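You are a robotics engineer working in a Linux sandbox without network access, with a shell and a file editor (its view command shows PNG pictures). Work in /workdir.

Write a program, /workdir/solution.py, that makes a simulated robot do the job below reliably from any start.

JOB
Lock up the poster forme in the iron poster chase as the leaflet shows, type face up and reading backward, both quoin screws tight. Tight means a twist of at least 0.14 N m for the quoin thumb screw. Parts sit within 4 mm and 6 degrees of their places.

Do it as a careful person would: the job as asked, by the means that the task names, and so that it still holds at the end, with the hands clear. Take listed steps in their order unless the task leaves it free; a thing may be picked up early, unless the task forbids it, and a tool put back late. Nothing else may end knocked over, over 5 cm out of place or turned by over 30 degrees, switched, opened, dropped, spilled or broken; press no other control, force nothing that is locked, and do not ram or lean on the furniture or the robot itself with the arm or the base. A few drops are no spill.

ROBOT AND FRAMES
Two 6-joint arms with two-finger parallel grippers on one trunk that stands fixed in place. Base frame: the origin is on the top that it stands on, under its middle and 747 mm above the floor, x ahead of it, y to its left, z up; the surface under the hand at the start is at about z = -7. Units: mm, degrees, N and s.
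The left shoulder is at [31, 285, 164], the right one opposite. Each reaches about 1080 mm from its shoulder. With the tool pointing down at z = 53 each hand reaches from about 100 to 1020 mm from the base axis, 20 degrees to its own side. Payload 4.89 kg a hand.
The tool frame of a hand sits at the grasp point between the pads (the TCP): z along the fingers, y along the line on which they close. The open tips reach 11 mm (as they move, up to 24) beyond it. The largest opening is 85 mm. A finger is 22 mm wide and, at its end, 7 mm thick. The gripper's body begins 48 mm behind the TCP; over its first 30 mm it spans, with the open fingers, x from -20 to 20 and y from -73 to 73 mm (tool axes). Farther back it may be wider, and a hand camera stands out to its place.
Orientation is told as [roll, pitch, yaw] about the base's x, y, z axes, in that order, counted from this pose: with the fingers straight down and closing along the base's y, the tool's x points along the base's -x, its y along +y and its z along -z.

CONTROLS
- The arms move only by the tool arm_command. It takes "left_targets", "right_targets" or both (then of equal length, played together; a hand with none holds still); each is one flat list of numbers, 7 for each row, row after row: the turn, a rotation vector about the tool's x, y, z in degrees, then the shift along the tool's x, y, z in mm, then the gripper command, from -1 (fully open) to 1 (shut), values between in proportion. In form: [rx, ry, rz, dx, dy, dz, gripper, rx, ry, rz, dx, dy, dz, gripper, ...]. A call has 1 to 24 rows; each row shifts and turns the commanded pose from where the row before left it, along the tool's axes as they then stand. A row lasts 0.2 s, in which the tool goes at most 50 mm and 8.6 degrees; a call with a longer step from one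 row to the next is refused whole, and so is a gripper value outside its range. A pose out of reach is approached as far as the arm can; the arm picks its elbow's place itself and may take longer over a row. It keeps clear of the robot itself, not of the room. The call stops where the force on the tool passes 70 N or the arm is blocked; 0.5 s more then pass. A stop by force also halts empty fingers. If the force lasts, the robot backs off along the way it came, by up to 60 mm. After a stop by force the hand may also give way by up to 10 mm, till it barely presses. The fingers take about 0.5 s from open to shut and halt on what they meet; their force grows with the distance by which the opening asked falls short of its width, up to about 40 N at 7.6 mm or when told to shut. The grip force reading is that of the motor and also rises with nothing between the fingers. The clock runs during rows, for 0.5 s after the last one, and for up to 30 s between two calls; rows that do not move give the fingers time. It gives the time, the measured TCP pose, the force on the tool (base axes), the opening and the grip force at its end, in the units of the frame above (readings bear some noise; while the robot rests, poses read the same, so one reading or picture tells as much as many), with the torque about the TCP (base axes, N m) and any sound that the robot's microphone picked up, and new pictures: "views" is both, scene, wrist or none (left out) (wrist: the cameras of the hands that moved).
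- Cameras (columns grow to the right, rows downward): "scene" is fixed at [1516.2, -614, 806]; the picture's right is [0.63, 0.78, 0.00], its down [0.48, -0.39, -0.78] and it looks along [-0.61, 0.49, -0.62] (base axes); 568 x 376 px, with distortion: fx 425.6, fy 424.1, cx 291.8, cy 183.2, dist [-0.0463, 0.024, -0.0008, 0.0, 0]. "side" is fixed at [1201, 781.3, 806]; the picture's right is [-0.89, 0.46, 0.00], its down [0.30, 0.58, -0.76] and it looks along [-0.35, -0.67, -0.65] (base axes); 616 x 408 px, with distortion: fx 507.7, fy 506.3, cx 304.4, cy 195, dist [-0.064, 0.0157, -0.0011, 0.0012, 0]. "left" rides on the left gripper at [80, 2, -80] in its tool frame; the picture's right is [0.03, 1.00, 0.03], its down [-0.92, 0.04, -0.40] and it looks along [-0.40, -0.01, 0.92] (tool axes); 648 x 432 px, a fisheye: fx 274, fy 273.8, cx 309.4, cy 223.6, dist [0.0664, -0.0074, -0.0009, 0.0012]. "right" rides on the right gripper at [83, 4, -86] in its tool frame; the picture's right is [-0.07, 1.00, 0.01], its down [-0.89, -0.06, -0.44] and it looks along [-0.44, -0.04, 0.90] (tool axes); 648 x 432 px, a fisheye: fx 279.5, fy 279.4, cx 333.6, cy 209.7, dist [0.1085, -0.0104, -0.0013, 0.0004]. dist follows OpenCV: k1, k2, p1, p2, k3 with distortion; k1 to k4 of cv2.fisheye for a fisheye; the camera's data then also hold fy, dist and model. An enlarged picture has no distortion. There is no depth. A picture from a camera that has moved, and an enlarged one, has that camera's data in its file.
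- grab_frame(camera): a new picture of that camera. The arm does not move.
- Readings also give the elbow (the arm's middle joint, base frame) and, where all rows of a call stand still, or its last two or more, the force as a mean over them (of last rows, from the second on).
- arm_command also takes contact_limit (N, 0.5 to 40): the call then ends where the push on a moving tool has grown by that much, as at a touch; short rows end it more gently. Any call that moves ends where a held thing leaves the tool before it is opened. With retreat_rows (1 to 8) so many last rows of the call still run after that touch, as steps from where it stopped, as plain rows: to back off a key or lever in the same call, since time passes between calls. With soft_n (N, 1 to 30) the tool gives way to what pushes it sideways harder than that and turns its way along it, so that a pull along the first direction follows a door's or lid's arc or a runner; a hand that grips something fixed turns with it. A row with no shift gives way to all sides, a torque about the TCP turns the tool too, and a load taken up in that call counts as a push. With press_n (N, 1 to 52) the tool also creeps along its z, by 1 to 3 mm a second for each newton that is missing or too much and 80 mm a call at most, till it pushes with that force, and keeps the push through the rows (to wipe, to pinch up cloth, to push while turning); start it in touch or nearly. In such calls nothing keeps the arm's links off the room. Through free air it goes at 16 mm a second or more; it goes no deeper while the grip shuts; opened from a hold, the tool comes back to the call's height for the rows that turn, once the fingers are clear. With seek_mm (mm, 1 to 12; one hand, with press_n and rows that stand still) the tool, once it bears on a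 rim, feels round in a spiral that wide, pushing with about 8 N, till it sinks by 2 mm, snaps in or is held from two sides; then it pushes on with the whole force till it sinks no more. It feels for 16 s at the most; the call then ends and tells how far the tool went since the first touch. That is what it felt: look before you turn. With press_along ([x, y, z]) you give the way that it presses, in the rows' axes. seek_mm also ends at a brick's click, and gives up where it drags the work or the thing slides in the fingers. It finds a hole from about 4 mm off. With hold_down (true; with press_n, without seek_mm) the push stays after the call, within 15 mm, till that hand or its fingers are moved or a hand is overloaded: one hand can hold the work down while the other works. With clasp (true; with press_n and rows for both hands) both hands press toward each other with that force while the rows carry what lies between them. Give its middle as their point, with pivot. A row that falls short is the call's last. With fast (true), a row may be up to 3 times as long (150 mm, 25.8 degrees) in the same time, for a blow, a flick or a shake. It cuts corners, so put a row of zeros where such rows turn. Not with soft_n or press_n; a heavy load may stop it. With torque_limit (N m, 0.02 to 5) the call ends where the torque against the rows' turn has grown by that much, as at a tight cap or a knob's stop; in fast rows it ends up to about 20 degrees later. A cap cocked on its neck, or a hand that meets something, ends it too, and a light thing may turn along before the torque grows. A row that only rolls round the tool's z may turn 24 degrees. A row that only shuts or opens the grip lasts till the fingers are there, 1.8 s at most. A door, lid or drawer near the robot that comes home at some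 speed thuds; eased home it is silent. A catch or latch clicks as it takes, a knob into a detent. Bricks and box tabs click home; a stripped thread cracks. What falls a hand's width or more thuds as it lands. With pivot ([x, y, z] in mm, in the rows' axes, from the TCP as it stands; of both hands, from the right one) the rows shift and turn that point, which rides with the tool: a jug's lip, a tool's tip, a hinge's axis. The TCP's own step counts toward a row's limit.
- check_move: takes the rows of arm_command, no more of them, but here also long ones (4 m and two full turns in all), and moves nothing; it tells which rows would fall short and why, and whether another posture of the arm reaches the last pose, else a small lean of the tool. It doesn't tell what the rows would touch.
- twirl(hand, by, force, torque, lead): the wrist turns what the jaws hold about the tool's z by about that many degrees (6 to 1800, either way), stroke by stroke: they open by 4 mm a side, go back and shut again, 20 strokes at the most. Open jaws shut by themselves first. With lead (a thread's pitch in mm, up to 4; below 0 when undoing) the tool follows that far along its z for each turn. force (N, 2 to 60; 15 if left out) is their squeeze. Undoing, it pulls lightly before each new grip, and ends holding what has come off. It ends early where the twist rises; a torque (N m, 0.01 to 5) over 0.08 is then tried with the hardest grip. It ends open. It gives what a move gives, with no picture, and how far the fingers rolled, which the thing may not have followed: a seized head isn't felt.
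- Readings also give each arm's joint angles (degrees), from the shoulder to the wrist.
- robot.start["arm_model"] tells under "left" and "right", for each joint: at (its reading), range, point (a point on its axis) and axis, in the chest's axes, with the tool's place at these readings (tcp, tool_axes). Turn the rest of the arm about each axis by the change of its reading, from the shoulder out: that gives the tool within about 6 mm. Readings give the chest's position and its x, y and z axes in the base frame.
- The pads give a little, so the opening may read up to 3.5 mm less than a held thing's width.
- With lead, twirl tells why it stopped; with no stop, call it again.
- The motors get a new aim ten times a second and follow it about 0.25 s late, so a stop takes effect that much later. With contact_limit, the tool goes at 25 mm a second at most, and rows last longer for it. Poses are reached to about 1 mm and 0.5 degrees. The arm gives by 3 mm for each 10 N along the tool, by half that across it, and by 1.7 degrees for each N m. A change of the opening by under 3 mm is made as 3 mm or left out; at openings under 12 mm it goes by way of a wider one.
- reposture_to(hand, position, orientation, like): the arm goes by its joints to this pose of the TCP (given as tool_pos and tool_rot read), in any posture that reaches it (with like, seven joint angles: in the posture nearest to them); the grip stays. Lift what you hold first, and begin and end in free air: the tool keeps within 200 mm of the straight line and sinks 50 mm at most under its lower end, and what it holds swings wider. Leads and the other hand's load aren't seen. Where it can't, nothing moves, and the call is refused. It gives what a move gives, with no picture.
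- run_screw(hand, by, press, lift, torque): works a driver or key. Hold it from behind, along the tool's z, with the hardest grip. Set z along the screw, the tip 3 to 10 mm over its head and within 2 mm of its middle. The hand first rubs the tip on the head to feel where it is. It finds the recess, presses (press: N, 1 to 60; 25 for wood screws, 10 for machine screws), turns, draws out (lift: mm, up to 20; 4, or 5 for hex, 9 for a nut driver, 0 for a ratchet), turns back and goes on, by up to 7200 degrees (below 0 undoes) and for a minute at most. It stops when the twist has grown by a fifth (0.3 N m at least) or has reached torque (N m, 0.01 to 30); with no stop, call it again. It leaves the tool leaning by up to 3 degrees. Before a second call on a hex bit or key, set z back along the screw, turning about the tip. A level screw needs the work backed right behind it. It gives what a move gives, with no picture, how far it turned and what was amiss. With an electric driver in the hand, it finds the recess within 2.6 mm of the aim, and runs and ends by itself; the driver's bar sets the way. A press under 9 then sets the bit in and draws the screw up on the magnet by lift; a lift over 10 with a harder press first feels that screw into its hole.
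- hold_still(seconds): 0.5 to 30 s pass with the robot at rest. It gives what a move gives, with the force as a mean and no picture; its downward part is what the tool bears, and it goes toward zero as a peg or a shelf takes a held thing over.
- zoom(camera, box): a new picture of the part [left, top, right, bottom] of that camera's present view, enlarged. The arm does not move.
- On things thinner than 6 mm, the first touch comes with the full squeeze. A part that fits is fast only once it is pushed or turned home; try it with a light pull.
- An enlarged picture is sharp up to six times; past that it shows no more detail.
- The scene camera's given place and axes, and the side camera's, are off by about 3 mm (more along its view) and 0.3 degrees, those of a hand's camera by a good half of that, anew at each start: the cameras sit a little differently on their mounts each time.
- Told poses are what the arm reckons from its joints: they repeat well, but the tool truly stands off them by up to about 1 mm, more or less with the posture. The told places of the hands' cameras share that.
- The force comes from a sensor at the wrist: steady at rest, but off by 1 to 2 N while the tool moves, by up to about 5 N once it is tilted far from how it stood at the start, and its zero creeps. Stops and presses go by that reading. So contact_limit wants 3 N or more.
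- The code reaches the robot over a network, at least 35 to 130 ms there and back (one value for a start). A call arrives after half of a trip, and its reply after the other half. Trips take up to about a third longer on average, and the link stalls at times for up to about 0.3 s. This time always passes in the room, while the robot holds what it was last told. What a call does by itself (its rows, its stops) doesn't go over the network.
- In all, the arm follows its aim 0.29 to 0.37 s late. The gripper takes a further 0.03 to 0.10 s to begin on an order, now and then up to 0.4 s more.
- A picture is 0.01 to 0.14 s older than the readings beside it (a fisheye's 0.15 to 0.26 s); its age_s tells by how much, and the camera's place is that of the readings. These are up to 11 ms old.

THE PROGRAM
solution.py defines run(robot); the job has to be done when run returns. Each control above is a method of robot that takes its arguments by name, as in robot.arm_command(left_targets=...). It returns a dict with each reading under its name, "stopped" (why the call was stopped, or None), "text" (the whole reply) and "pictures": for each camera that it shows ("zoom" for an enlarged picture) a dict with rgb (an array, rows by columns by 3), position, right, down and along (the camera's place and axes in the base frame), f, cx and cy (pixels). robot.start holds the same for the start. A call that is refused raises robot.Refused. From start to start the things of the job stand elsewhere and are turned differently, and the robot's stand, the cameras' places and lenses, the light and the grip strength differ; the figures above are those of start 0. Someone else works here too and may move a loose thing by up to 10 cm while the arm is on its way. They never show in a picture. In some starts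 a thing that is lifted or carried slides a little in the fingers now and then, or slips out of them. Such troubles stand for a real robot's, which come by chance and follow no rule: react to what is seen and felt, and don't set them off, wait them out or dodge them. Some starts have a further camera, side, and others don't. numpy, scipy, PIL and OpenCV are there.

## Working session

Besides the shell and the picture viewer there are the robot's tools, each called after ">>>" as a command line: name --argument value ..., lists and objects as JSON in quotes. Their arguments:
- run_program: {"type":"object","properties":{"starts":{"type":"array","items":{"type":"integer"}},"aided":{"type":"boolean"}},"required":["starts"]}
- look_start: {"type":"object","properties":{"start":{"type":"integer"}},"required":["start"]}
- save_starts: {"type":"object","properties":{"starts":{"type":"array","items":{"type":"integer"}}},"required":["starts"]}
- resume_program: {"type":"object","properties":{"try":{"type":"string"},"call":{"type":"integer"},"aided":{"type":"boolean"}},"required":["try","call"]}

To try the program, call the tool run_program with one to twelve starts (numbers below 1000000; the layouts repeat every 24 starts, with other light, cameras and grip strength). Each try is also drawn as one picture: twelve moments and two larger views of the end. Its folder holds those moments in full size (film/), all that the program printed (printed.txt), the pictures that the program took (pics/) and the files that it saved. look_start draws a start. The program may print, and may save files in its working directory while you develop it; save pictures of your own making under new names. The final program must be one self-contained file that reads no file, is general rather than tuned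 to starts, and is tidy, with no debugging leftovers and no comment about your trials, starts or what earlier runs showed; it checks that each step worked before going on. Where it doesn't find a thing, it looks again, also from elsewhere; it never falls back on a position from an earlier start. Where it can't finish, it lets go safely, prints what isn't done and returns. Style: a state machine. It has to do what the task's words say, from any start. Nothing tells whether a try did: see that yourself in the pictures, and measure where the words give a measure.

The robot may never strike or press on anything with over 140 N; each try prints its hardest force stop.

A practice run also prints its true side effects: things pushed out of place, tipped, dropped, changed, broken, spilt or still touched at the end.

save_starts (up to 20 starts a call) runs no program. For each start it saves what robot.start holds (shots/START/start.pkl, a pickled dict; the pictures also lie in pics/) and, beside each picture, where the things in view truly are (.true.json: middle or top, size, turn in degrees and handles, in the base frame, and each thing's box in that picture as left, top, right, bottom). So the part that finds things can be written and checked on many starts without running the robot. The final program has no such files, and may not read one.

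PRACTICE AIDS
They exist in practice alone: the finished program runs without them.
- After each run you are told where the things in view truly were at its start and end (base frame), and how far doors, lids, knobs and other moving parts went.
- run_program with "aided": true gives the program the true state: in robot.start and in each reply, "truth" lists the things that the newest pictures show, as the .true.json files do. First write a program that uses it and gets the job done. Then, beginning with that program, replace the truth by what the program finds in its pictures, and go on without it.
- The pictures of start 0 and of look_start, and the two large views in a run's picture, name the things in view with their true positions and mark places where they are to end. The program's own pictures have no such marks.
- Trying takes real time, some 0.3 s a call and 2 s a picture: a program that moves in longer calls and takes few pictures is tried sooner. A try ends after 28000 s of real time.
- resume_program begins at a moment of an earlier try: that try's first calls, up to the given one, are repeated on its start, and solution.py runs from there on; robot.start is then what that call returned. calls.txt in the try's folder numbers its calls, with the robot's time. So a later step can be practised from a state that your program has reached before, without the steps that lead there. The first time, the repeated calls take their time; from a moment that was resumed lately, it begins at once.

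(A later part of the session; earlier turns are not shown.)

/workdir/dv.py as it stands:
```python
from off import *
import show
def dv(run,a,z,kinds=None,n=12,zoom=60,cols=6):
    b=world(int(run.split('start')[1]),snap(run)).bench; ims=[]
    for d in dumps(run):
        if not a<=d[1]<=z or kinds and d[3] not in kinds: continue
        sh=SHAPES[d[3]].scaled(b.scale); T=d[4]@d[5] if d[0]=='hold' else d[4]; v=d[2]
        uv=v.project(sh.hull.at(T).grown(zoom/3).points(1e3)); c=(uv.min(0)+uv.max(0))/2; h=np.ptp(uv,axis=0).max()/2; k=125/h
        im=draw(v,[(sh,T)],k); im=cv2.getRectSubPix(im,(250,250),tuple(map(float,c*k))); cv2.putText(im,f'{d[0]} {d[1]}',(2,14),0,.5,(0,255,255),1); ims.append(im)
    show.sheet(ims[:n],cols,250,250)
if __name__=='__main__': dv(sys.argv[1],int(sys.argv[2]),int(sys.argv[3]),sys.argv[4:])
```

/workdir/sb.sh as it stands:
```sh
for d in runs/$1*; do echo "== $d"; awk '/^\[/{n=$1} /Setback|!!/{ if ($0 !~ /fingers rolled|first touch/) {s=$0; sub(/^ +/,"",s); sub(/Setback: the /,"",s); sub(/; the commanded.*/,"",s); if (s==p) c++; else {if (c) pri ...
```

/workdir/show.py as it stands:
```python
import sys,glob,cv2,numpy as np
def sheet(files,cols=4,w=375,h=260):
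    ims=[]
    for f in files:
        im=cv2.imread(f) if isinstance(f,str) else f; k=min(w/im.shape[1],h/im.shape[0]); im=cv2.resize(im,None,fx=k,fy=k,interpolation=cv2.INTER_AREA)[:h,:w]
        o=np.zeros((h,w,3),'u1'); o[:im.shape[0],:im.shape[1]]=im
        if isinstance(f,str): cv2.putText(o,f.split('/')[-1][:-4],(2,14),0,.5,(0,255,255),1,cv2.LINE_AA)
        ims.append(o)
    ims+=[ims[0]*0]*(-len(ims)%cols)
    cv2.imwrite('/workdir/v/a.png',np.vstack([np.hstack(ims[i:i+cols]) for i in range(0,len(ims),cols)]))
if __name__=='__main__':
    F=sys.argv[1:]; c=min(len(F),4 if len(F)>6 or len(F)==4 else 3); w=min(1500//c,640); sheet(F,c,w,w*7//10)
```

>>> run_program --starts '[216,217,218,219,220,221,222,223,224,225,226,227]'

```text
start 216: the program ran to its end; ended at 2215 s after 1162 calls; force stops 0; side effects: none; picture: runs/041_start216/film.png
truly, at the start (base frame, mm): poster letter p middle [978.0, 9.0, 5.0], turned -169.0 degrees; poster letter r middle [1035.0, -88.0, 5.0], turned -88.0 degrees; poster letter i middle [1070.0, -278.0, 5.0], turned -137.0 degrees; poster letter n middle [797.0, -385.0, 5.0], turned 136.0 degrees; poster letter t middle [814.0, -306.0, 5.0], turned -156.0 degrees; poster letter s middle [717.0, -246.0, 5.0], turned -169.0 degrees; poster letter a middle [882.0, -384.0, 5.0], turned 33.0 degrees; poster letter l middle [749.0, -311.0, 5.0], turned -66.0 degrees; poster letter e middle [889.0, -196.0, 5.0], turned 155.0 degrees; beech furniture stick middle [864.0, 286.0, 2.0], turned 176.0 degrees; beech furniture stick middle [680.0, 167.0, 2.0], turned -79.0 degrees; brass rule middle [911.0, 153.0, 5.0], turned -2.0 degrees; red side stick middle [782.0, 174.0, 2.0], turned -79.0 degrees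; steel quoin middle [731.0, 226.0, 6.0], turned -74.0 degrees; steel quoin middle [788.0, -524.0, 6.0], turned -110.0 degrees; quoin thumb screw middle [654.0, 497.0, 7.0], turned 153.0 degrees
truly, at the end (base frame, mm): poster letter p middle [737.0, -13.0, 18.0], turned 96.0 degrees; poster letter r middle [740.0, -45.0, 18.0], turned 96.0 degrees; poster letter i middle [743.0, -69.0, 18.0], turned -84.0 degrees; poster letter n middle [746.0, -95.0, 18.0], turned 96.0 degrees; poster letter t middle [749.0, -127.0, 18.0], turned 96.0 degrees; poster letter s middle [801.0, -9.0, 18.0], turned 96.0 degrees; poster letter a middle [805.0, -48.0, 18.0], turned 96.0 degrees; poster letter l middle [809.0, -84.0, 18.0], turned 96.0 degrees; poster letter e middle [813.0, -118.0, 18.0], turned 96.0 degrees; beech furniture stick middle [708.0, -73.0, 14.0], turned 96.0 degrees; beech furniture stick middle [841.0, -59.0, 14.0], turned 96.0 degrees; brass rule middle [775.0, -66.0, 18.0], turned 96.0 degrees; red side stick middle [778.0, 17.0, 14.0], turned 5.0 degrees; steel quoin middle [775.0, 36.0, 18.0], turned 5.0 degrees; steel quoin middle [862.0, -57.0, 18.0], turned 95.0 degrees; quoin thumb screw middle [862.0, -57.0, 30.0], turned -47.0 degrees
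locked {1: 5, 5: 2}

start 217: the program ran to its end; ended at 1724 s after 875 calls; force stops 0; side effects: none; picture: runs/041_start217/film.png
truly, at the start (base frame, mm): poster letter p middle [766.0, -447.0, 5.0], turned -128.0 degrees; poster letter r middle [671.0, -424.0, 5.0], turned 149.0 degrees; poster letter i middle [584.0, -414.0, 5.0], turned 16.0 degrees; poster letter n middle [925.0, -373.0, 5.0], turned -164.0 degrees; poster letter t middle [871.0, -471.0, 5.0], turned -175.0 degrees; poster letter s middle [608.0, -338.0, 5.0], turned -81.0 degrees; poster letter a middle [767.0, -316.0, 5.0], turned 176.0 degrees; poster letter l middle [884.0, -215.0, 5.0], turned -127.0 degrees; poster letter e middle [837.0, -326.0, 5.0], turned -10.0 degrees; beech furniture stick middle [715.0, 73.0, 1.0], turned -94.0 degrees; beech furniture stick middle [765.0, 91.0, 1.0], turned -82.0 degrees; brass rule middle [711.0, -590.0, 5.0], turned -30.0 degrees; red side stick middle [662.0, 193.0, 1.0], turned 102.0 degrees; steel quoin middle [989.0, -84.0, 5.0], turned 120.0 degrees; steel quoin middle [654.0, 369.0, 5.0], turned 164.0 degrees; quoin thumb screw middle [868.0, -128.0, 7.0], turned -48.0 degrees
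truly, at the end (base frame, mm): poster letter p middle [661.0, -111.0, 17.0], turned 86.0 degrees; poster letter r middle [658.0, -143.0, 17.0], turned 86.0 degrees; poster letter i middle [656.0, -168.0, 17.0], turned -94.0 degrees; poster letter n middle [655.0, -194.0, 17.0], turned 86.0 degrees; poster letter t middle [652.0, -226.0, 17.0], turned 86.0 degrees; poster letter s middle [726.0, -118.0, 17.0], turned 86.0 degrees; poster letter a middle [723.0, -157.0, 17.0], turned 86.0 degrees; poster letter l middle [720.0, -194.0, 17.0], turned 86.0 degrees; poster letter e middle [717.0, -229.0, 17.0], turned 86.0 degrees; beech furniture stick middle [757.0, -175.0, 14.0], turned -95.0 degrees; beech furniture stick middle [621.0, -165.0, 14.0], turned -94.0 degrees; brass rule middle [689.0, -170.0, 17.0], turned 86.0 degrees; red side stick middle [707.0, -88.0, 14.0], turned -5.0 degrees; steel quoin middle [707.0, -69.0, 18.0], turned 175.0 degrees; steel quoin middle [777.0, -177.0, 18.0], turned -95.0 degrees; quoin thumb screw middle [777.0, -177.0, 30.0], turned -22.0 degrees
locked {7: 3}

start 218: the program ran to its end; ended at 1820 s after 993 calls; force stops 0; side effects: none; picture: runs/041_start218/film.png
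truly, at the start (base frame, mm): poster letter p middle [919.0, -460.0, 2.0], turned -78.0 degrees; poster letter r middle [779.0, -505.0, 2.0], turned -166.0 degrees; poster letter i middle [664.0, -564.0, 2.0], turned -118.0 degrees; poster letter n middle [704.0, -283.0, 2.0], turned -73.0 degrees; poster letter t middle [916.0, -389.0, 2.0], turned 76.0 degrees; poster letter s middle [996.0, -302.0, 2.0], turned -68.0 degrees; poster letter a middle [788.0, -289.0, 2.0], turned -99.0 degrees; poster letter l middle [661.0, -473.0, 2.0], turned -54.0 degrees; poster letter e middle [727.0, -402.0, 2.0], turned -48.0 degrees; beech furniture stick middle [812.0, 118.0, -1.0], turned -94.0 degrees; beech furniture stick middle [769.0, 105.0, -1.0], turned 84.0 degrees; brass rule middle [892.0, 117.0, 2.0], turned 89.0 degrees; red side stick middle [713.0, 147.0, -1.0], turned 77.0 degrees; steel quoin middle [990.0, -43.0, 3.0], turned 90.0 degrees; steel quoin middle [779.0, -617.0, 3.0], turned -159.0 degrees; quoin thumb screw middle [956.0, 384.0, 4.0], turned 51.0 degrees
truly, at the end (base frame, mm): poster letter p middle [745.0, -84.0, 15.0], turned 83.0 degrees; poster letter r middle [741.0, -116.0, 15.0], turned 83.0 degrees; poster letter i middle [738.0, -140.0, 15.0], turned -97.0 degrees; poster letter n middle [735.0, -165.0, 15.0], turned 83.0 degrees; poster letter t middle [731.0, -197.0, 15.0], turned 83.0 degrees; poster letter s middle [808.0, -94.0, 15.0], turned 83.0 degrees; poster letter a middle [803.0, -132.0, 15.0], turned 83.0 degrees; poster letter l middle [799.0, -168.0, 15.0], turned 83.0 degrees; poster letter e middle [795.0, -202.0, 15.0], turned 83.0 degrees; beech furniture stick middle [704.0, -136.0, 11.0], turned -97.0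 degrees; beech furniture stick middle [836.0, -152.0, 11.0], turned -97.0 degrees; brass rule middle [770.0, -144.0, 15.0], turned -97.0 degrees; red side stick middle [791.0, -64.0, 11.0], turned -7.0 degrees; steel quoin middle [792.0, -45.0, 15.0], turned 172.0 degrees; steel quoin middle [856.0, -154.0, 15.0], turned -98.0 degrees; quoin thumb screw middle [856.0, -154.0, 27.0], turned 149.0 degrees
locked {5: 2, 14: 3, 15: 2}

start 219: the program ran to its end; ended at 1953 s after 1003 calls; force stops 0; side effects: none; picture: runs/041_start219/film.png
truly, at the start (base frame, mm): poster letter p middle [905.0, -445.0, 9.0], turned 137.0 degrees; poster letter r middle [696.0, -293.0, 9.0], turned -7.0 degrees; poster letter i middle [815.0, -258.0, 9.0], turned 97.0 degrees; poster letter n middle [954.0, -318.0, 9.0], turned -137.0 degrees; poster letter t middle [800.0, -472.0, 9.0], turned -17.0 degrees; poster letter s middle [678.0, -369.0, 9.0], turned -63.0 degrees; poster letter a middle [974.0, -159.0, 9.0], turned -81.0 degrees; poster letter l middle [776.0, -321.0, 9.0], turned 5.0 degrees; poster letter e middle [983.0, -467.0, 9.0], turned -13.0 degrees; beech furniture stick middle [886.0, 147.0, 5.0], turned 90.0 degrees; beech furniture stick middle [998.0, 333.0, 5.0], turned 6.0 degrees; brass rule middle [834.0, 142.0, 9.0], turned 84.0 degrees; red side stick middle [762.0, 121.0, 5.0], turned -83.0 degrees; steel quoin middle [1041.0, -40.0, 9.0], turned 83.0 degrees; steel quoin middle [784.0, -593.0, 9.0], turned -37.0 degrees; quoin thumb screw middle [841.0, 390.0, 11.0], turned 126.0 degrees
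truly, at the end (base frame, mm): poster letter p middle [751.0, -71.0, 21.0], turned 83.0 degrees; poster letter r middle [747.0, -101.0, 21.0], turned 83.0 degrees; poster letter i middle [744.0, -125.0, 21.0], turned -97.0 degrees; poster letter n middle [742.0, -149.0, 21.0], turned 83.0 degrees; poster letter t middle [738.0, -179.0, 21.0], turned 83.0 degrees; poster letter s middle [811.0, -81.0, 21.0], turned 83.0 degrees; poster letter a middle [807.0, -117.0, 21.0], turned 83.0 degrees; poster letter l middle [803.0, -152.0, 21.0], turned 83.0 degrees; poster letter e middle [799.0, -184.0, 21.0], turned 83.0 degrees; beech furniture stick middle [838.0, -135.0, 17.0], turned 83.0 degrees; beech furniture stick middle [712.0, -121.0, 17.0], turned -97.0 degrees; brass rule middle [775.0, -128.0, 21.0], turned 83.0 degrees; red side stick middle [794.0, -52.0, 17.0], turned -7.0 degrees; steel quoin middle [857.0, -138.0, 21.0], turned -98.0 degrees; steel quoin middle [797.0, -34.0, 21.0], turned -8.0 degrees; quoin thumb screw middle [857.0, -138.0, 33.0], turned 86.0 degrees
locked {7: 3}

start 220: the program ran to its end; ended at 1320 s after 736 calls; force stops 0; side effects: none; picture: runs/041_start220/film.png
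truly, at the start (base frame, mm): poster letter p middle [647.0, -447.0, 2.0], turned -139.0 degrees; poster letter r middle [916.0, -357.0, 2.0], turned 9.0 degrees; poster letter i middle [997.0, -376.0, 2.0], turned 48.0 degrees; poster letter n middle [932.0, -49.0, 2.0], turned -152.0 degrees; poster letter t middle [799.0, -350.0, 2.0], turned -91.0 degrees; poster letter s middle [738.0, -449.0, 2.0], turned 9.0 degrees; poster letter a middle [940.0, -226.0, 2.0], turned 7.0 degrees; poster letter l middle [1054.0, -251.0, 2.0], turned -172.0 degrees; poster letter e middle [707.0, -357.0, 2.0], turned 131.0 degrees; beech furniture stick middle [865.0, 426.0, -1.0], turned -7.0 degrees; beech furniture stick middle [733.0, 161.0, -1.0], turned 86.0 degrees; brass rule middle [826.0, 146.0, 2.0], turned 83.0 degrees; red side stick middle [689.0, 176.0, -1.0], turned 82.0 degrees; steel quoin middle [958.0, 154.0, 3.0], turned 156.0 degrees; steel quoin middle [809.0, -573.0, 3.0], turned 128.0 degrees; quoin thumb screw middle [777.0, 178.0, 4.0], turned 68.0 degrees
truly, at the end (base frame, mm): poster letter p middle [716.0, -53.0, 15.0], turned 86.0 degrees; poster letter r middle [714.0, -86.0, 15.0], turned 86.0 degrees; poster letter i middle [712.0, -111.0, 15.0], turned 86.0 degrees; poster letter n middle [710.0, -137.0, 15.0], turned 86.0 degrees; poster letter t middle [708.0, -169.0, 15.0], turned 86.0 degrees; poster letter s middle [738.0, -449.0, 2.0], turned 9.0 degrees; poster letter a middle [940.0, -226.0, 2.0], turned 7.0 degrees; poster letter l middle [775.0, -137.0, 15.0], turned 86.0 degrees; poster letter e middle [773.0, -172.0, 15.0], turned 86.0 degrees; beech furniture stick middle [875.0, -284.0, -1.0], turned -109.0 degrees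; beech furniture stick middle [677.0, -108.0, 11.0], turned -94.0 degrees; brass rule middle [744.0, -113.0, 15.0], turned -94.0 degrees; red side stick middle [689.0, 176.0, -1.0], turned 82.0 degrees; steel quoin middle [975.0, 184.0, 3.0], turned 129.0 degrees; steel quoin middle [809.0, -573.0, 3.0], turned 128.0 degrees; quoin thumb screw middle [777.0, 178.0, 4.0], turned 68.0 degrees
Not done: the letter A is not in its place {7: 7, 9: 18}

start 221: the program ran to its end; ended at 2045 s after 1075 calls; force stops 0; side effects: none; picture: runs/041_start221/film.png
truly, at the start (base frame, mm): poster letter p middle [810.0, -160.0, 10.0], turned -97.0 degrees; poster letter r middle [704.0, -161.0, 10.0], turned 113.0 degrees; poster letter i middle [666.0, -444.0, 10.0], turned -52.0 degrees; poster letter n middle [961.0, -356.0, 10.0], turned 173.0 degrees; poster letter t middle [860.0, -223.0, 10.0], turned -159.0 degrees; poster letter s middle [927.0, -132.0, 10.0], turned -97.0 degrees; poster letter a middle [1054.0, -65.0, 10.0], turned 14.0 degrees; poster letter l middle [891.0, -469.0, 10.0], turned 83.0 degrees; poster letter e middle [977.0, 10.0, 10.0], turned -116.0 degrees; beech furniture stick middle [900.0, 278.0, 6.0], turned 88.0 degrees; beech furniture stick middle [798.0, 190.0, 6.0], turned 3.0 degrees; brass rule middle [729.0, 295.0, 10.0], turned 93.0 degrees; red side stick middle [694.0, 284.0, 6.0], turned 89.0 degrees; steel quoin middle [992.0, 215.0, 10.0], turned -160.0 degrees; steel quoin middle [804.0, -375.0, 10.0], turned 30.0 degrees; quoin thumb screw middle [896.0, 529.0, 11.0], turned -56.0 degrees
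truly, at the end (base frame, mm): poster letter p middle [742.0, 61.0, 21.0], turned 90.0 degrees; poster letter r middle [741.0, 31.0, 21.0], turned 89.0 degrees; poster letter i middle [741.0, 8.0, 21.0], turned 89.0 degrees; poster letter n middle [741.0, -16.0, 21.0], turned 89.0 degrees; poster letter t middle [741.0, -46.0, 21.0], turned 89.0 degrees; poster letter s middle [802.0, 58.0, 21.0], turned 89.0 degrees; poster letter a middle [801.0, 22.0, 21.0], turned 89.0 degrees; poster letter l middle [801.0, -12.0, 21.0], turned 89.0 degrees; poster letter e middle [800.0, -43.0, 21.0], turned 89.0 degrees; beech furniture stick middle [709.0, 9.0, 18.0], turned 89.0 degrees; beech furniture stick middle [833.0, 7.0, 18.0], turned 89.0 degrees; brass rule middle [771.0, 8.0, 21.0], turned 89.0 degrees; red side stick middle [782.0, 84.0, 18.0], turned 179.0 degrees; steel quoin middle [781.0, 102.0, 21.0], turned 179.0 degrees; steel quoin middle [852.0, 7.0, 21.0], turned -91.0 degrees; quoin thumb screw middle [852.0, 7.0, 33.0], turned -96.0 degrees
locked {7: 4}

start 222: the program ran to its end; ended at 2300 s after 1130 calls; force stops 0; side effects: none; picture: runs/041_start222/film.png
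truly, at the start (base frame, mm): poster letter p middle [663.0, -458.0, 2.0], turned -123.0 degrees; poster letter r middle [974.0, 11.0, 2.0], turned -100.0 degrees; poster letter i middle [683.0, -180.0, 2.0], turned 137.0 degrees; poster letter n middle [920.0, -300.0, 2.0], turned 72.0 degrees; poster letter t middle [857.0, -155.0, 2.0], turned -111.0 degrees; poster letter s middle [679.0, -327.0, 2.0], turned -150.0 degrees; poster letter a middle [765.0, -157.0, 2.0], turned -136.0 degrees; poster letter l middle [753.0, -431.0, 2.0], turned -121.0 degrees; poster letter e middle [943.0, -137.0, 2.0], turned 99.0 degrees; beech furniture stick middle [817.0, 297.0, -2.0], turned 83.0 degrees; beech furniture stick middle [742.0, 300.0, -2.0], turned 71.0 degrees; brass rule middle [950.0, 136.0, 2.0], turned 40.0 degrees; red side stick middle [668.0, 278.0, -2.0], turned 86.0 degrees; steel quoin middle [995.0, 323.0, 2.0], turned -148.0 degrees; steel quoin middle [820.0, -388.0, 2.0], turned 86.0 degrees; quoin thumb screw middle [955.0, 420.0, 3.0], turned 143.0 degrees
truly, at the end (base frame, mm): poster letter p middle [718.0, 86.0, 13.0], turned 88.0 degrees; poster letter r middle [717.0, 56.0, 13.0], turned 88.0 degrees; poster letter i middle [717.0, 33.0, 13.0], turned -92.0 degrees; poster letter n middle [716.0, 9.0, 13.0], turned 88.0 degrees; poster letter t middle [715.0, -21.0, 13.0], turned 88.0 degrees; poster letter s middle [778.0, 82.0, 13.0], turned 88.0 degrees; poster letter a middle [777.0, 46.0, 13.0], turned 88.0 degrees; poster letter l middle [776.0, 11.0, 13.0], turned 88.0 degrees; poster letter e middle [775.0, -20.0, 13.0], turned 88.0 degrees; beech furniture stick middle [684.0, 34.0, 10.0], turned -92.0 degrees; beech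 furniture stick middle [809.0, 31.0, 10.0], turned 88.0 degrees; brass rule middle [747.0, 32.0, 13.0], turned 88.0 degrees; red side stick middle [760.0, 108.0, 10.0], turned 178.0 degrees; steel quoin middle [761.0, 127.0, 13.0], turned -2.0 degrees; steel quoin middle [828.0, 30.0, 13.0], turned -93.0 degrees; quoin thumb screw middle [761.0, 127.0, 25.0], turned 106.0 degrees
locked {1: 11, 4: 4}

start 223: the program ran to its end; ended at 1398 s after 836 calls; force stops 0; side effects: none; picture: runs/041_start223/film.png
truly, at the start (base frame, mm): poster letter p middle [968.0, -447.0, 3.0], turned 77.0 degrees; poster letter r middle [892.0, -274.0, 3.0], turned 71.0 degrees; poster letter i middle [940.0, -205.0, 3.0], turned 146.0 degrees; poster letter n middle [795.0, -358.0, 3.0], turned -83.0 degrees; poster letter t middle [756.0, -434.0, 3.0], turned -68.0 degrees; poster letter s middle [733.0, -304.0, 3.0], turned 141.0 degrees; poster letter a middle [853.0, -526.0, 3.0], turned 74.0 degrees; poster letter l middle [974.0, -358.0, 3.0], turned -88.0 degrees; poster letter e middle [901.0, -380.0, 3.0], turned -95.0 degrees; beech furniture stick middle [971.0, 286.0, -1.0], turned -156.0 degrees; beech furniture stick middle [722.0, -510.0, -1.0], turned -16.0 degrees; brass rule middle [849.0, 136.0, 3.0], turned -82.0 degrees; red side stick middle [864.0, 431.0, -1.0], turned 165.0 degrees; steel quoin middle [1052.0, -31.0, 3.0], turned 27.0 degrees; steel quoin middle [707.0, 149.0, 3.0], turned 92.0 degrees; quoin thumb screw middle [908.0, 224.0, 4.0], turned -166.0 degrees
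truly, at the end (base frame, mm): poster letter p middle [751.0, -49.0, 14.0], turned 86.0 degrees; poster letter r middle [749.0, -79.0, 14.0], turned 86.0 degrees; poster letter i middle [747.0, -101.0, 14.0], turned -94.0 degrees; poster letter n middle [745.0, -125.0, 14.0], turned 86.0 degrees; poster letter t middle [743.0, -154.0, 14.0], turned 86.0 degrees; poster letter s middle [810.0, -56.0, 14.0], turned 86.0 degrees; poster letter a middle [807.0, -92.0, 14.0], turned 86.0 degrees; poster letter l middle [807.0, -126.0, 14.0], turned 86.0 degrees; poster letter e middle [803.0, -157.0, 14.0], turned 86.0 degrees; beech furniture stick middle [971.0, 286.0, -1.0], turned -156.0 degrees; beech furniture stick middle [716.0, -97.0, 11.0], turned 86.0 degrees; brass rule middle [776.0, -103.0, 14.0], turned 86.0 degrees; red side stick middle [970.0, -100.0, -1.0], turned -140.0 degrees; steel quoin middle [1117.0, -305.0, 3.0], turned 0.0 degrees; steel quoin middle [707.0, 149.0, 3.0], turned 92.0 degrees; quoin thumb screw middle [908.0, 224.0, 4.0], turned -166.0 degrees
Not done: the beech stick is not in its place {3: 5, 6: 2, 11: 24}

start 224: the program ran to its end; ended at 2166 s after 1129 calls; force stops 0; side effects: none; picture: runs/041_start224/film.png
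truly, at the start (base frame, mm): poster letter p middle [949.0, -258.0, 5.0], turned 172.0 degrees; poster letter r middle [715.0, -261.0, 5.0], turned 31.0 degrees; poster letter i middle [813.0, -298.0, 5.0], turned -108.0 degrees; poster letter n middle [952.0, 9.0, 5.0], turned 62.0 degrees; poster letter t middle [1020.0, -399.0, 5.0], turned 84.0 degrees; poster letter s middle [1009.0, -181.0, 5.0], turned 135.0 degrees; poster letter a middle [790.0, -235.0, 5.0], turned 157.0 degrees; poster letter l middle [875.0, -359.0, 5.0], turned 96.0 degrees; poster letter e middle [713.0, -396.0, 5.0], turned -179.0 degrees; beech furniture stick middle [757.0, 209.0, 1.0], turned -99.0 degrees; beech furniture stick middle [803.0, 231.0, 1.0], turned 93.0 degrees; brass rule middle [874.0, -509.0, 5.0], turned 169.0 degrees; red side stick middle [686.0, 190.0, 1.0], turned 101.0 degrees; steel quoin middle [986.0, 186.0, 5.0], turned 151.0 degrees; steel quoin middle [967.0, 321.0, 5.0], turned 32.0 degrees; quoin thumb screw middle [765.0, 482.0, 7.0], turned -37.0 degrees
truly, at the end (base frame, mm): poster letter p middle [735.0, 10.0, 16.0], turned 92.0 degrees; poster letter r middle [737.0, -20.0, 16.0], turned 92.0 degrees; poster letter i middle [737.0, -43.0, 16.0], turned -88.0 degrees; poster letter n middle [738.0, -66.0, 16.0], turned 92.0 degrees; poster letter t middle [739.0, -96.0, 16.0], turned 92.0 degrees; poster letter s middle [795.0, 10.0, 16.0], turned 92.0 degrees; poster letter a middle [797.0, -26.0, 16.0], turned 92.0 degrees; poster letter l middle [798.0, -60.0, 16.0], turned 92.0 degrees; poster letter e middle [799.0, -92.0, 16.0], turned 92.0 degrees; beech furniture stick middle [829.0, -39.0, 13.0], turned 92.0 degrees; beech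 furniture stick middle [705.0, -44.0, 13.0], turned -88.0 degrees; brass rule middle [767.0, -42.0, 16.0], turned -88.0 degrees; red side stick middle [775.0, 34.0, 13.0], turned -178.0 degrees; steel quoin middle [773.0, 52.0, 17.0], turned 1.0 degrees; steel quoin middle [848.0, -39.0, 17.0], turned 91.0 degrees; quoin thumb screw middle [848.0, -39.0, 28.0], turned 93.0 degrees
locked {1: 3, 7: 4}

start 225: the program ran to its end; ended at 1374 s after 737 calls; force stops 0; side effects: none; picture: runs/041_start225/film.png
truly, at the start (base frame, mm): poster letter p middle [340.0, -228.0, 7.0], turned 91.0 degrees; poster letter r middle [204.0, -398.0, 7.0], turned 176.0 degrees; poster letter i middle [304.0, -334.0, 7.0], turned -1.0 degrees; poster letter n middle [509.0, -456.0, 7.0], turned -139.0 degrees; poster letter t middle [246.0, -296.0, 7.0], turned 11.0 degrees; poster letter s middle [227.0, -196.0, 7.0], turned -74.0 degrees; poster letter a middle [385.0, -305.0, 7.0], turned -173.0 degrees; poster letter l middle [388.0, -433.0, 7.0], turned 102.0 degrees; poster letter e middle [390.0, -159.0, 7.0], turned -58.0 degrees; beech furniture stick middle [971.0, -325.0, 3.0], turned -17.0 degrees; beech furniture stick middle [655.0, -469.0, 3.0], turned -71.0 degrees; brass rule middle [819.0, -319.0, 7.0], turned 19.0 degrees; red side stick middle [845.0, -126.0, 3.0], turned 4.0 degrees; steel quoin middle [881.0, -411.0, 7.0], turned 169.0 degrees; steel quoin middle [108.0, -284.0, 7.0], turned -35.0 degrees; quoin thumb screw middle [769.0, -172.0, 9.0], turned 133.0 degrees
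truly, at the end (base frame, mm): poster letter p middle [598.0, -198.0, 18.0], turned 4.0 degrees; poster letter r middle [569.0, -200.0, 18.0], turned 4.0 degrees; poster letter i middle [547.0, -202.0, 18.0], turned 4.0 degrees; poster letter n middle [524.0, -203.0, 18.0], turned 4.0 degrees; poster letter t middle [495.0, -205.0, 18.0], turned 4.0 degrees; poster letter s middle [600.0, -256.0, 18.0], turned 4.0 degrees; poster letter a middle [565.0, -258.0, 18.0], turned 4.0 degrees; poster letter l middle [532.0, -260.0, 18.0], turned 4.0 degrees; poster letter e middle [502.0, -262.0, 18.0], turned 4.0 degrees; beech furniture stick middle [545.0, -171.0, 15.0], turned 4.0 degrees; beech furniture stick middle [553.0, -290.0, 15.0], turned 4.0 degrees; brass rule middle [549.0, -230.0, 18.0], turned 4.0 degrees; red side stick middle [622.0, -236.0, 15.0], turned 93.0 degrees; steel quoin middle [554.0, -307.0, 18.0], turned -177.0 degrees; steel quoin middle [639.0, -233.0, 18.0], turned -87.0 degrees; quoin thumb screw middle [639.0, -233.0, 29.0], turned -136.0 degrees
locked {}

start 226: the program ran to its end; ended at 1606 s after 823 calls; force stops 0; side effects: none; picture: runs/041_start226/film.png
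truly, at the start (base frame, mm): poster letter p middle [740.0, -526.0, 10.0], turned -71.0 degrees; poster letter r middle [637.0, -303.0, 10.0], turned 91.0 degrees; poster letter i middle [667.0, -375.0, 10.0], turned 61.0 degrees; poster letter n middle [743.0, -316.0, 10.0], turned -91.0 degrees; poster letter t middle [805.0, -429.0, 10.0], turned -1.0 degrees; poster letter s middle [654.0, -198.0, 10.0], turned -92.0 degrees; poster letter a middle [729.0, -231.0, 10.0], turned -137.0 degrees; poster letter l middle [965.0, -207.0, 10.0], turned -2.0 degrees; poster letter e middle [639.0, -487.0, 10.0], turned -88.0 degrees; beech furniture stick middle [843.0, 476.0, 6.0], turned -32.0 degrees; beech furniture stick middle [759.0, 185.0, 6.0], turned 82.0 degrees; brass rule middle [988.0, 15.0, 10.0], turned 65.0 degrees; red side stick middle [688.0, 224.0, 6.0], turned 75.0 degrees; steel quoin middle [960.0, 206.0, 10.0], turned 24.0 degrees; steel quoin middle [889.0, -432.0, 10.0], turned 100.0 degrees; quoin thumb screw middle [926.0, 57.0, 11.0], turned -29.0 degrees
truly, at the end (base frame, mm): poster letter p middle [711.0, 6.0, 22.0], turned 83.0 degrees; poster letter r middle [707.0, -27.0, 22.0], turned 83.0 degrees; poster letter i middle [704.0, -52.0, 22.0], turned 83.0 degrees; poster letter n middle [701.0, -78.0, 22.0], turned 83.0 degrees; poster letter t middle [697.0, -111.0, 22.0], turned 83.0 degrees; poster letter s middle [776.0, -4.0, 22.0], turned 83.0 degrees; poster letter a middle [771.0, -44.0, 22.0], turned 83.0 degrees; poster letter l middle [767.0, -81.0, 22.0], turned 83.0 degrees; poster letter e middle [763.0, -116.0, 22.0], turned 83.0 degrees; beech furniture stick middle [805.0, -64.0, 18.0], turned -97.0 degrees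; beech furniture stick middle [669.0, -48.0, 18.0], turned 83.0 degrees; brass rule middle [737.0, -56.0, 22.0], turned 83.0 degrees; red side stick middle [758.0, 26.0, 18.0], turned 173.0 degrees; steel quoin middle [759.0, 46.0, 23.0], turned -8.0 degrees; steel quoin middle [826.0, -66.0, 23.0], turned -98.0 degrees; quoin thumb screw middle [759.0, 46.0, 35.0], turned -103.0 degrees
locked {6: 2}

start 227: the program ran to its end; ended at 2182 s after 1135 calls; force stops 0; side effects: none; picture: runs/041_start227/film.png
truly, at the start (base frame, mm): poster letter p middle [683.0, -612.0, 2.0], turned 57.0 degrees; poster letter r middle [849.0, -420.0, 2.0], turned 150.0 degrees; poster letter i middle [1073.0, -326.0, 2.0], turned -16.0 degrees; poster letter n middle [748.0, -485.0, 2.0], turned 90.0 degrees; poster letter t middle [819.0, -314.0, 2.0], turned 170.0 degrees; poster letter s middle [952.0, -126.0, 2.0], turned -137.0 degrees; poster letter a middle [943.0, -360.0, 2.0], turned 74.0 degrees; poster letter l middle [985.0, -197.0, 2.0], turned 78.0 degrees; poster letter e middle [734.0, -380.0, 2.0], turned 144.0 degrees; beech furniture stick middle [920.0, 368.0, -1.0], turned -126.0 degrees; beech furniture stick middle [957.0, 56.0, -1.0], turned -160.0 degrees; brass rule middle [797.0, 117.0, 2.0], turned 89.0 degrees; red side stick middle [737.0, 248.0, -1.0], turned -84.0 degrees; steel quoin middle [946.0, 179.0, 3.0], turned -24.0 degrees; steel quoin middle [871.0, -531.0, 3.0], turned 173.0 degrees; quoin thumb screw middle [743.0, 84.0, 4.0], turned 124.0 degrees
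truly, at the end (base frame, mm): poster letter p middle [742.0, -78.0, 14.0], turned 88.0 degrees; poster letter r middle [742.0, -108.0, 14.0], turned 88.0 degrees; poster letter i middle [741.0, -131.0, 14.0], turned 88.0 degrees; poster letter n middle [740.0, -155.0, 14.0], turned 88.0 degrees; poster letter t middle [739.0, -185.0, 14.0], turned 88.0 degrees; poster letter s middle [803.0, -83.0, 14.0], turned 88.0 degrees; poster letter a middle [801.0, -119.0, 14.0], turned 88.0 degrees; poster letter l middle [800.0, -153.0, 14.0], turned 88.0 degrees; poster letter e middle [799.0, -185.0, 14.0], turned 88.0 degrees; beech furniture stick middle [708.0, -130.0, 10.0], turned -92.0 degrees; beech furniture stick middle [834.0, -134.0, 10.0], turned -92.0 degrees; brass rule middle [771.0, -132.0, 14.0], turned 88.0 degrees; red side stick middle [784.0, -55.0, 10.0], turned 177.0 degrees; steel quoin middle [782.0, -38.0, 14.0], turned 177.0 degrees; steel quoin middle [853.0, -135.0, 14.0], turned -93.0 degrees; quoin thumb screw middle [853.0, -135.0, 26.0], turned -24.0 degrees
locked {1: 3, 7: 2}
```

```bash
cd /workdir && bash sb.sh 041 | cut -c1-170; grep -h missing runs/041*/log.txt
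```

```text
== runs/041_start216
[538] letter P is not where it was.
== runs/041_start217
[294] side stick is not where it was.
== runs/041_start218
[119] letter N does not lie as it was thought to.
[228] !! 241 stopped in row 11 (right hand): the held thing left the tool
[228] letter P has slipped out of the jaws.
[752] !! 764 stopped in row 4 (right hand): the held thing left the tool
[752] quoin has slipped out of the jaws.
[807] !! 819 stopped in row 20 (left hand): the held thing left the tool
[807] screw has slipped out of the jaws.
== runs/041_start219

== runs/041_start220
[105] letter T is not where it was.
[425] Setback: something is in the way beside the letter L. x3
[609] letter A is not where it was. x13
== runs/041_start221

== runs/041_start222
[176] rule was not found.
[422] Setback: there is no room round the letter R.
[446] Setback: no hand can take the letter R.
== runs/041_start223
[121] letter N is not where it was.
[165] !! 175 stopped in row 3 (right hand): the held thing left the tool
[165] letter I has slipped out of the jaws.
[253] !! 255 stopped in row 8 (right hand): the held thing left the tool
[253] side stick has slipped out of the jaws.
[450] Setback: something is in the way of the rule.
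[799] !! 803 heard: thud stopped in row 6 (right hand): the held thing left the tool
[799] side stick has slipped out of the jaws.
[831] quoin is out of reach. x3
== runs/041_start224
[529] fingers met something beside the side stick.
== runs/041_start225

== runs/041_start226
[298] Setback: no hand can take the rule.
== runs/041_start227
[301] letter N does not lie as it was thought to.
missing []
missing []
missing []
missing []
missing []
missing []
missing []
missing []
missing []
missing []
missing []
missing []
```

```bash
cd /workdir && awk '/^\[/{n=substr($1,2)+0} n>=595&&n<=650' runs/041_start220/log.txt | cut -c1-130; echo; awk '/^\[/{n=substr($1,2)+0} n>=410&&n<=500' runs/041_start220/log.txt | cut -c1-130;  python dv.py 041_start220 595 680 A
```

```text
[600] PUSH L t 1030.8
  pushed True open 0 18.7 20.2 F 1.2 -0.2 -0.4
  see L 0.79 moved -0.6 0.2 -0.2 at -0.5 0.6
[609] PLAN A t 1045.8
  A right 46 18 in
  see A 0.37 moved 0.8 -0.3 0.0 at -114.4 -171.9
Setback: the letter A is not where it was.
[612] RECOVER A t 1051.0
[613] SEARCH A t 1053.0
  see beech stick 0.79 moved 0.3 -0.1 -0.1 at -161.8 -74.6
  found 941 -226 -10 7 1.00
[619] PLAN A t 1066.4
  A right 106 18 in
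  see A 0.36 moved 0.7 -0.5 -0.0 at -114.7 -171.9
Setback: the letter A is not where it was.
[622] RECOVER A t 1072.6
[623] SEARCH A t 1074.6
  see beech stick 0.79 moved -0.1 -0.0 -0.0 at -161.9 -74.5
  found 941 -226 -10 7 1.00
[629] RAKE A t 1088.0
  see A 0.04 moved 0.3 -0.9 0.2 at -115.3 -171.5
Setback: the letter A is not where it was.
[632] RECOVER A t 1094.9
[633] SEARCH A t 1097.0
  see beech stick 0.84 moved 0.2 0.0 0.0 at -161.8 -74.7
  found 941 -226 -10 7 1.00
[639] RAKE A t 1109.5
  see A 0.01 moved 0.2 -0.7 0.2 at -115.0 -171.4
Setback: the letter A is not where it was.
[642] RECOVER A t 1116.1
[643] SEARCH A t 1118.1
  see beech stick 0.84 moved -0.2 -0.3 0.0 at -162.1 -74.5
  found 941 -226 -10 7 1.00
[649] RAKE A t 1131.1
  see A 0.01 moved 0.6 -0.9 0.1 at -115.3 -171.6
Setback: the letter A is not where it was.

[414] RAKE E t 698.0
  beech stick right -237 0 rake
  see beech stick 0.91 moved 0.1 -0.2 0.2 at 19.8 81.9
  grip 17.9 17.9 82.2 err 0.5 -0.2 0.2 F -1.2 -0.8 -0.3 lean 0
  hold 0.0 0.3 0.3 r 0.3 0.3 0.1 0.99 0.91 0.91 0.58 0.85
[425] RAKE None t 731.9
  hold 0.2 -0.2 -0.2 r 0.0 -0.2 0.1 0.94 0.85 0.85 0.58 0.82
  see L 0.57 moved -0.6 0.7 -0.3 at -93.9 -286.1
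Setback: something is in the way beside the letter L.
[434] RECOVER None t 744.5
  hold 0.1 0.3 -0.3 r -0.2 -0.1 -0.0 0.94 0.86 0.86 0.37 0.36
  lowered 0.1 off -0.6 -0.0 0.1 F -1.5 -0.7 0.2
[442] RAKE E t 757.9
  beech stick right -206 0 rake
  see beech stick 0.90 moved 0.0 0.1 0.1 at -161.2 -74.1
  grip 17.9 17.9 71.4 err -0.2 0.3 -0.2 F -1.7 -1.3 -0.1 lean 0
  hold 0.5 -0.3 -0.2 r -0.1 -0.0 -0.1 0.95 0.86 0.86 0.55 0.79
[454] RAKE None t 786.8
  hold -0.6 -0.0 0.4 r -0.1 0.1 0.0 0.94 0.85 0.86 0.55 0.81
  see L 0.56 moved -0.7 -0.4 0.2 at -94.3 -285.5
Setback: something is in the way beside the letter L.
[463] RECOVER None t 798.5
  hold -0.1 -0.2 -0.1 r -0.1 0.2 -0.1 0.93 0.85 0.85 0.57 0.80
  lowered 0.3 off -0.2 0.7 0.3 F -1.0 -0.7 1.5
[473] RAKE E t 813.7
  beech stick right -209 0 rake
  see beech stick 0.84 moved 0.1 -0.1 -0.1 at -188.3 -126.6
  grip 17.9 17.9 71.0 err -0.6 -0.2 0.0 F -1.2 -0.4 0.6 lean 0
  hold 0.3 -0.3 0.6 r -0.1 0.0 0.0 0.95 0.87 0.87 0.61 0.82
[483] RAKE None t 840.7
  hold -0.2 -0.2 -0.2 r 0.0 0.2 0.0 0.94 0.86 0.86 0.56 0.62
  see L 0.57 moved -0.9 -0.4 0.2 at -94.8 -284.6
Setback: something is in the way beside the letter L.
[492] RECOVER None t 851.9
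  hold -0.2 0.1 0.5 r 0.2 0.1 -0.1 0.93 0.85 0.85 0.69 0.75
  lowered -0.3 off -0.4 0.2 -0.3 F -1.4 -0.6 0.8
```

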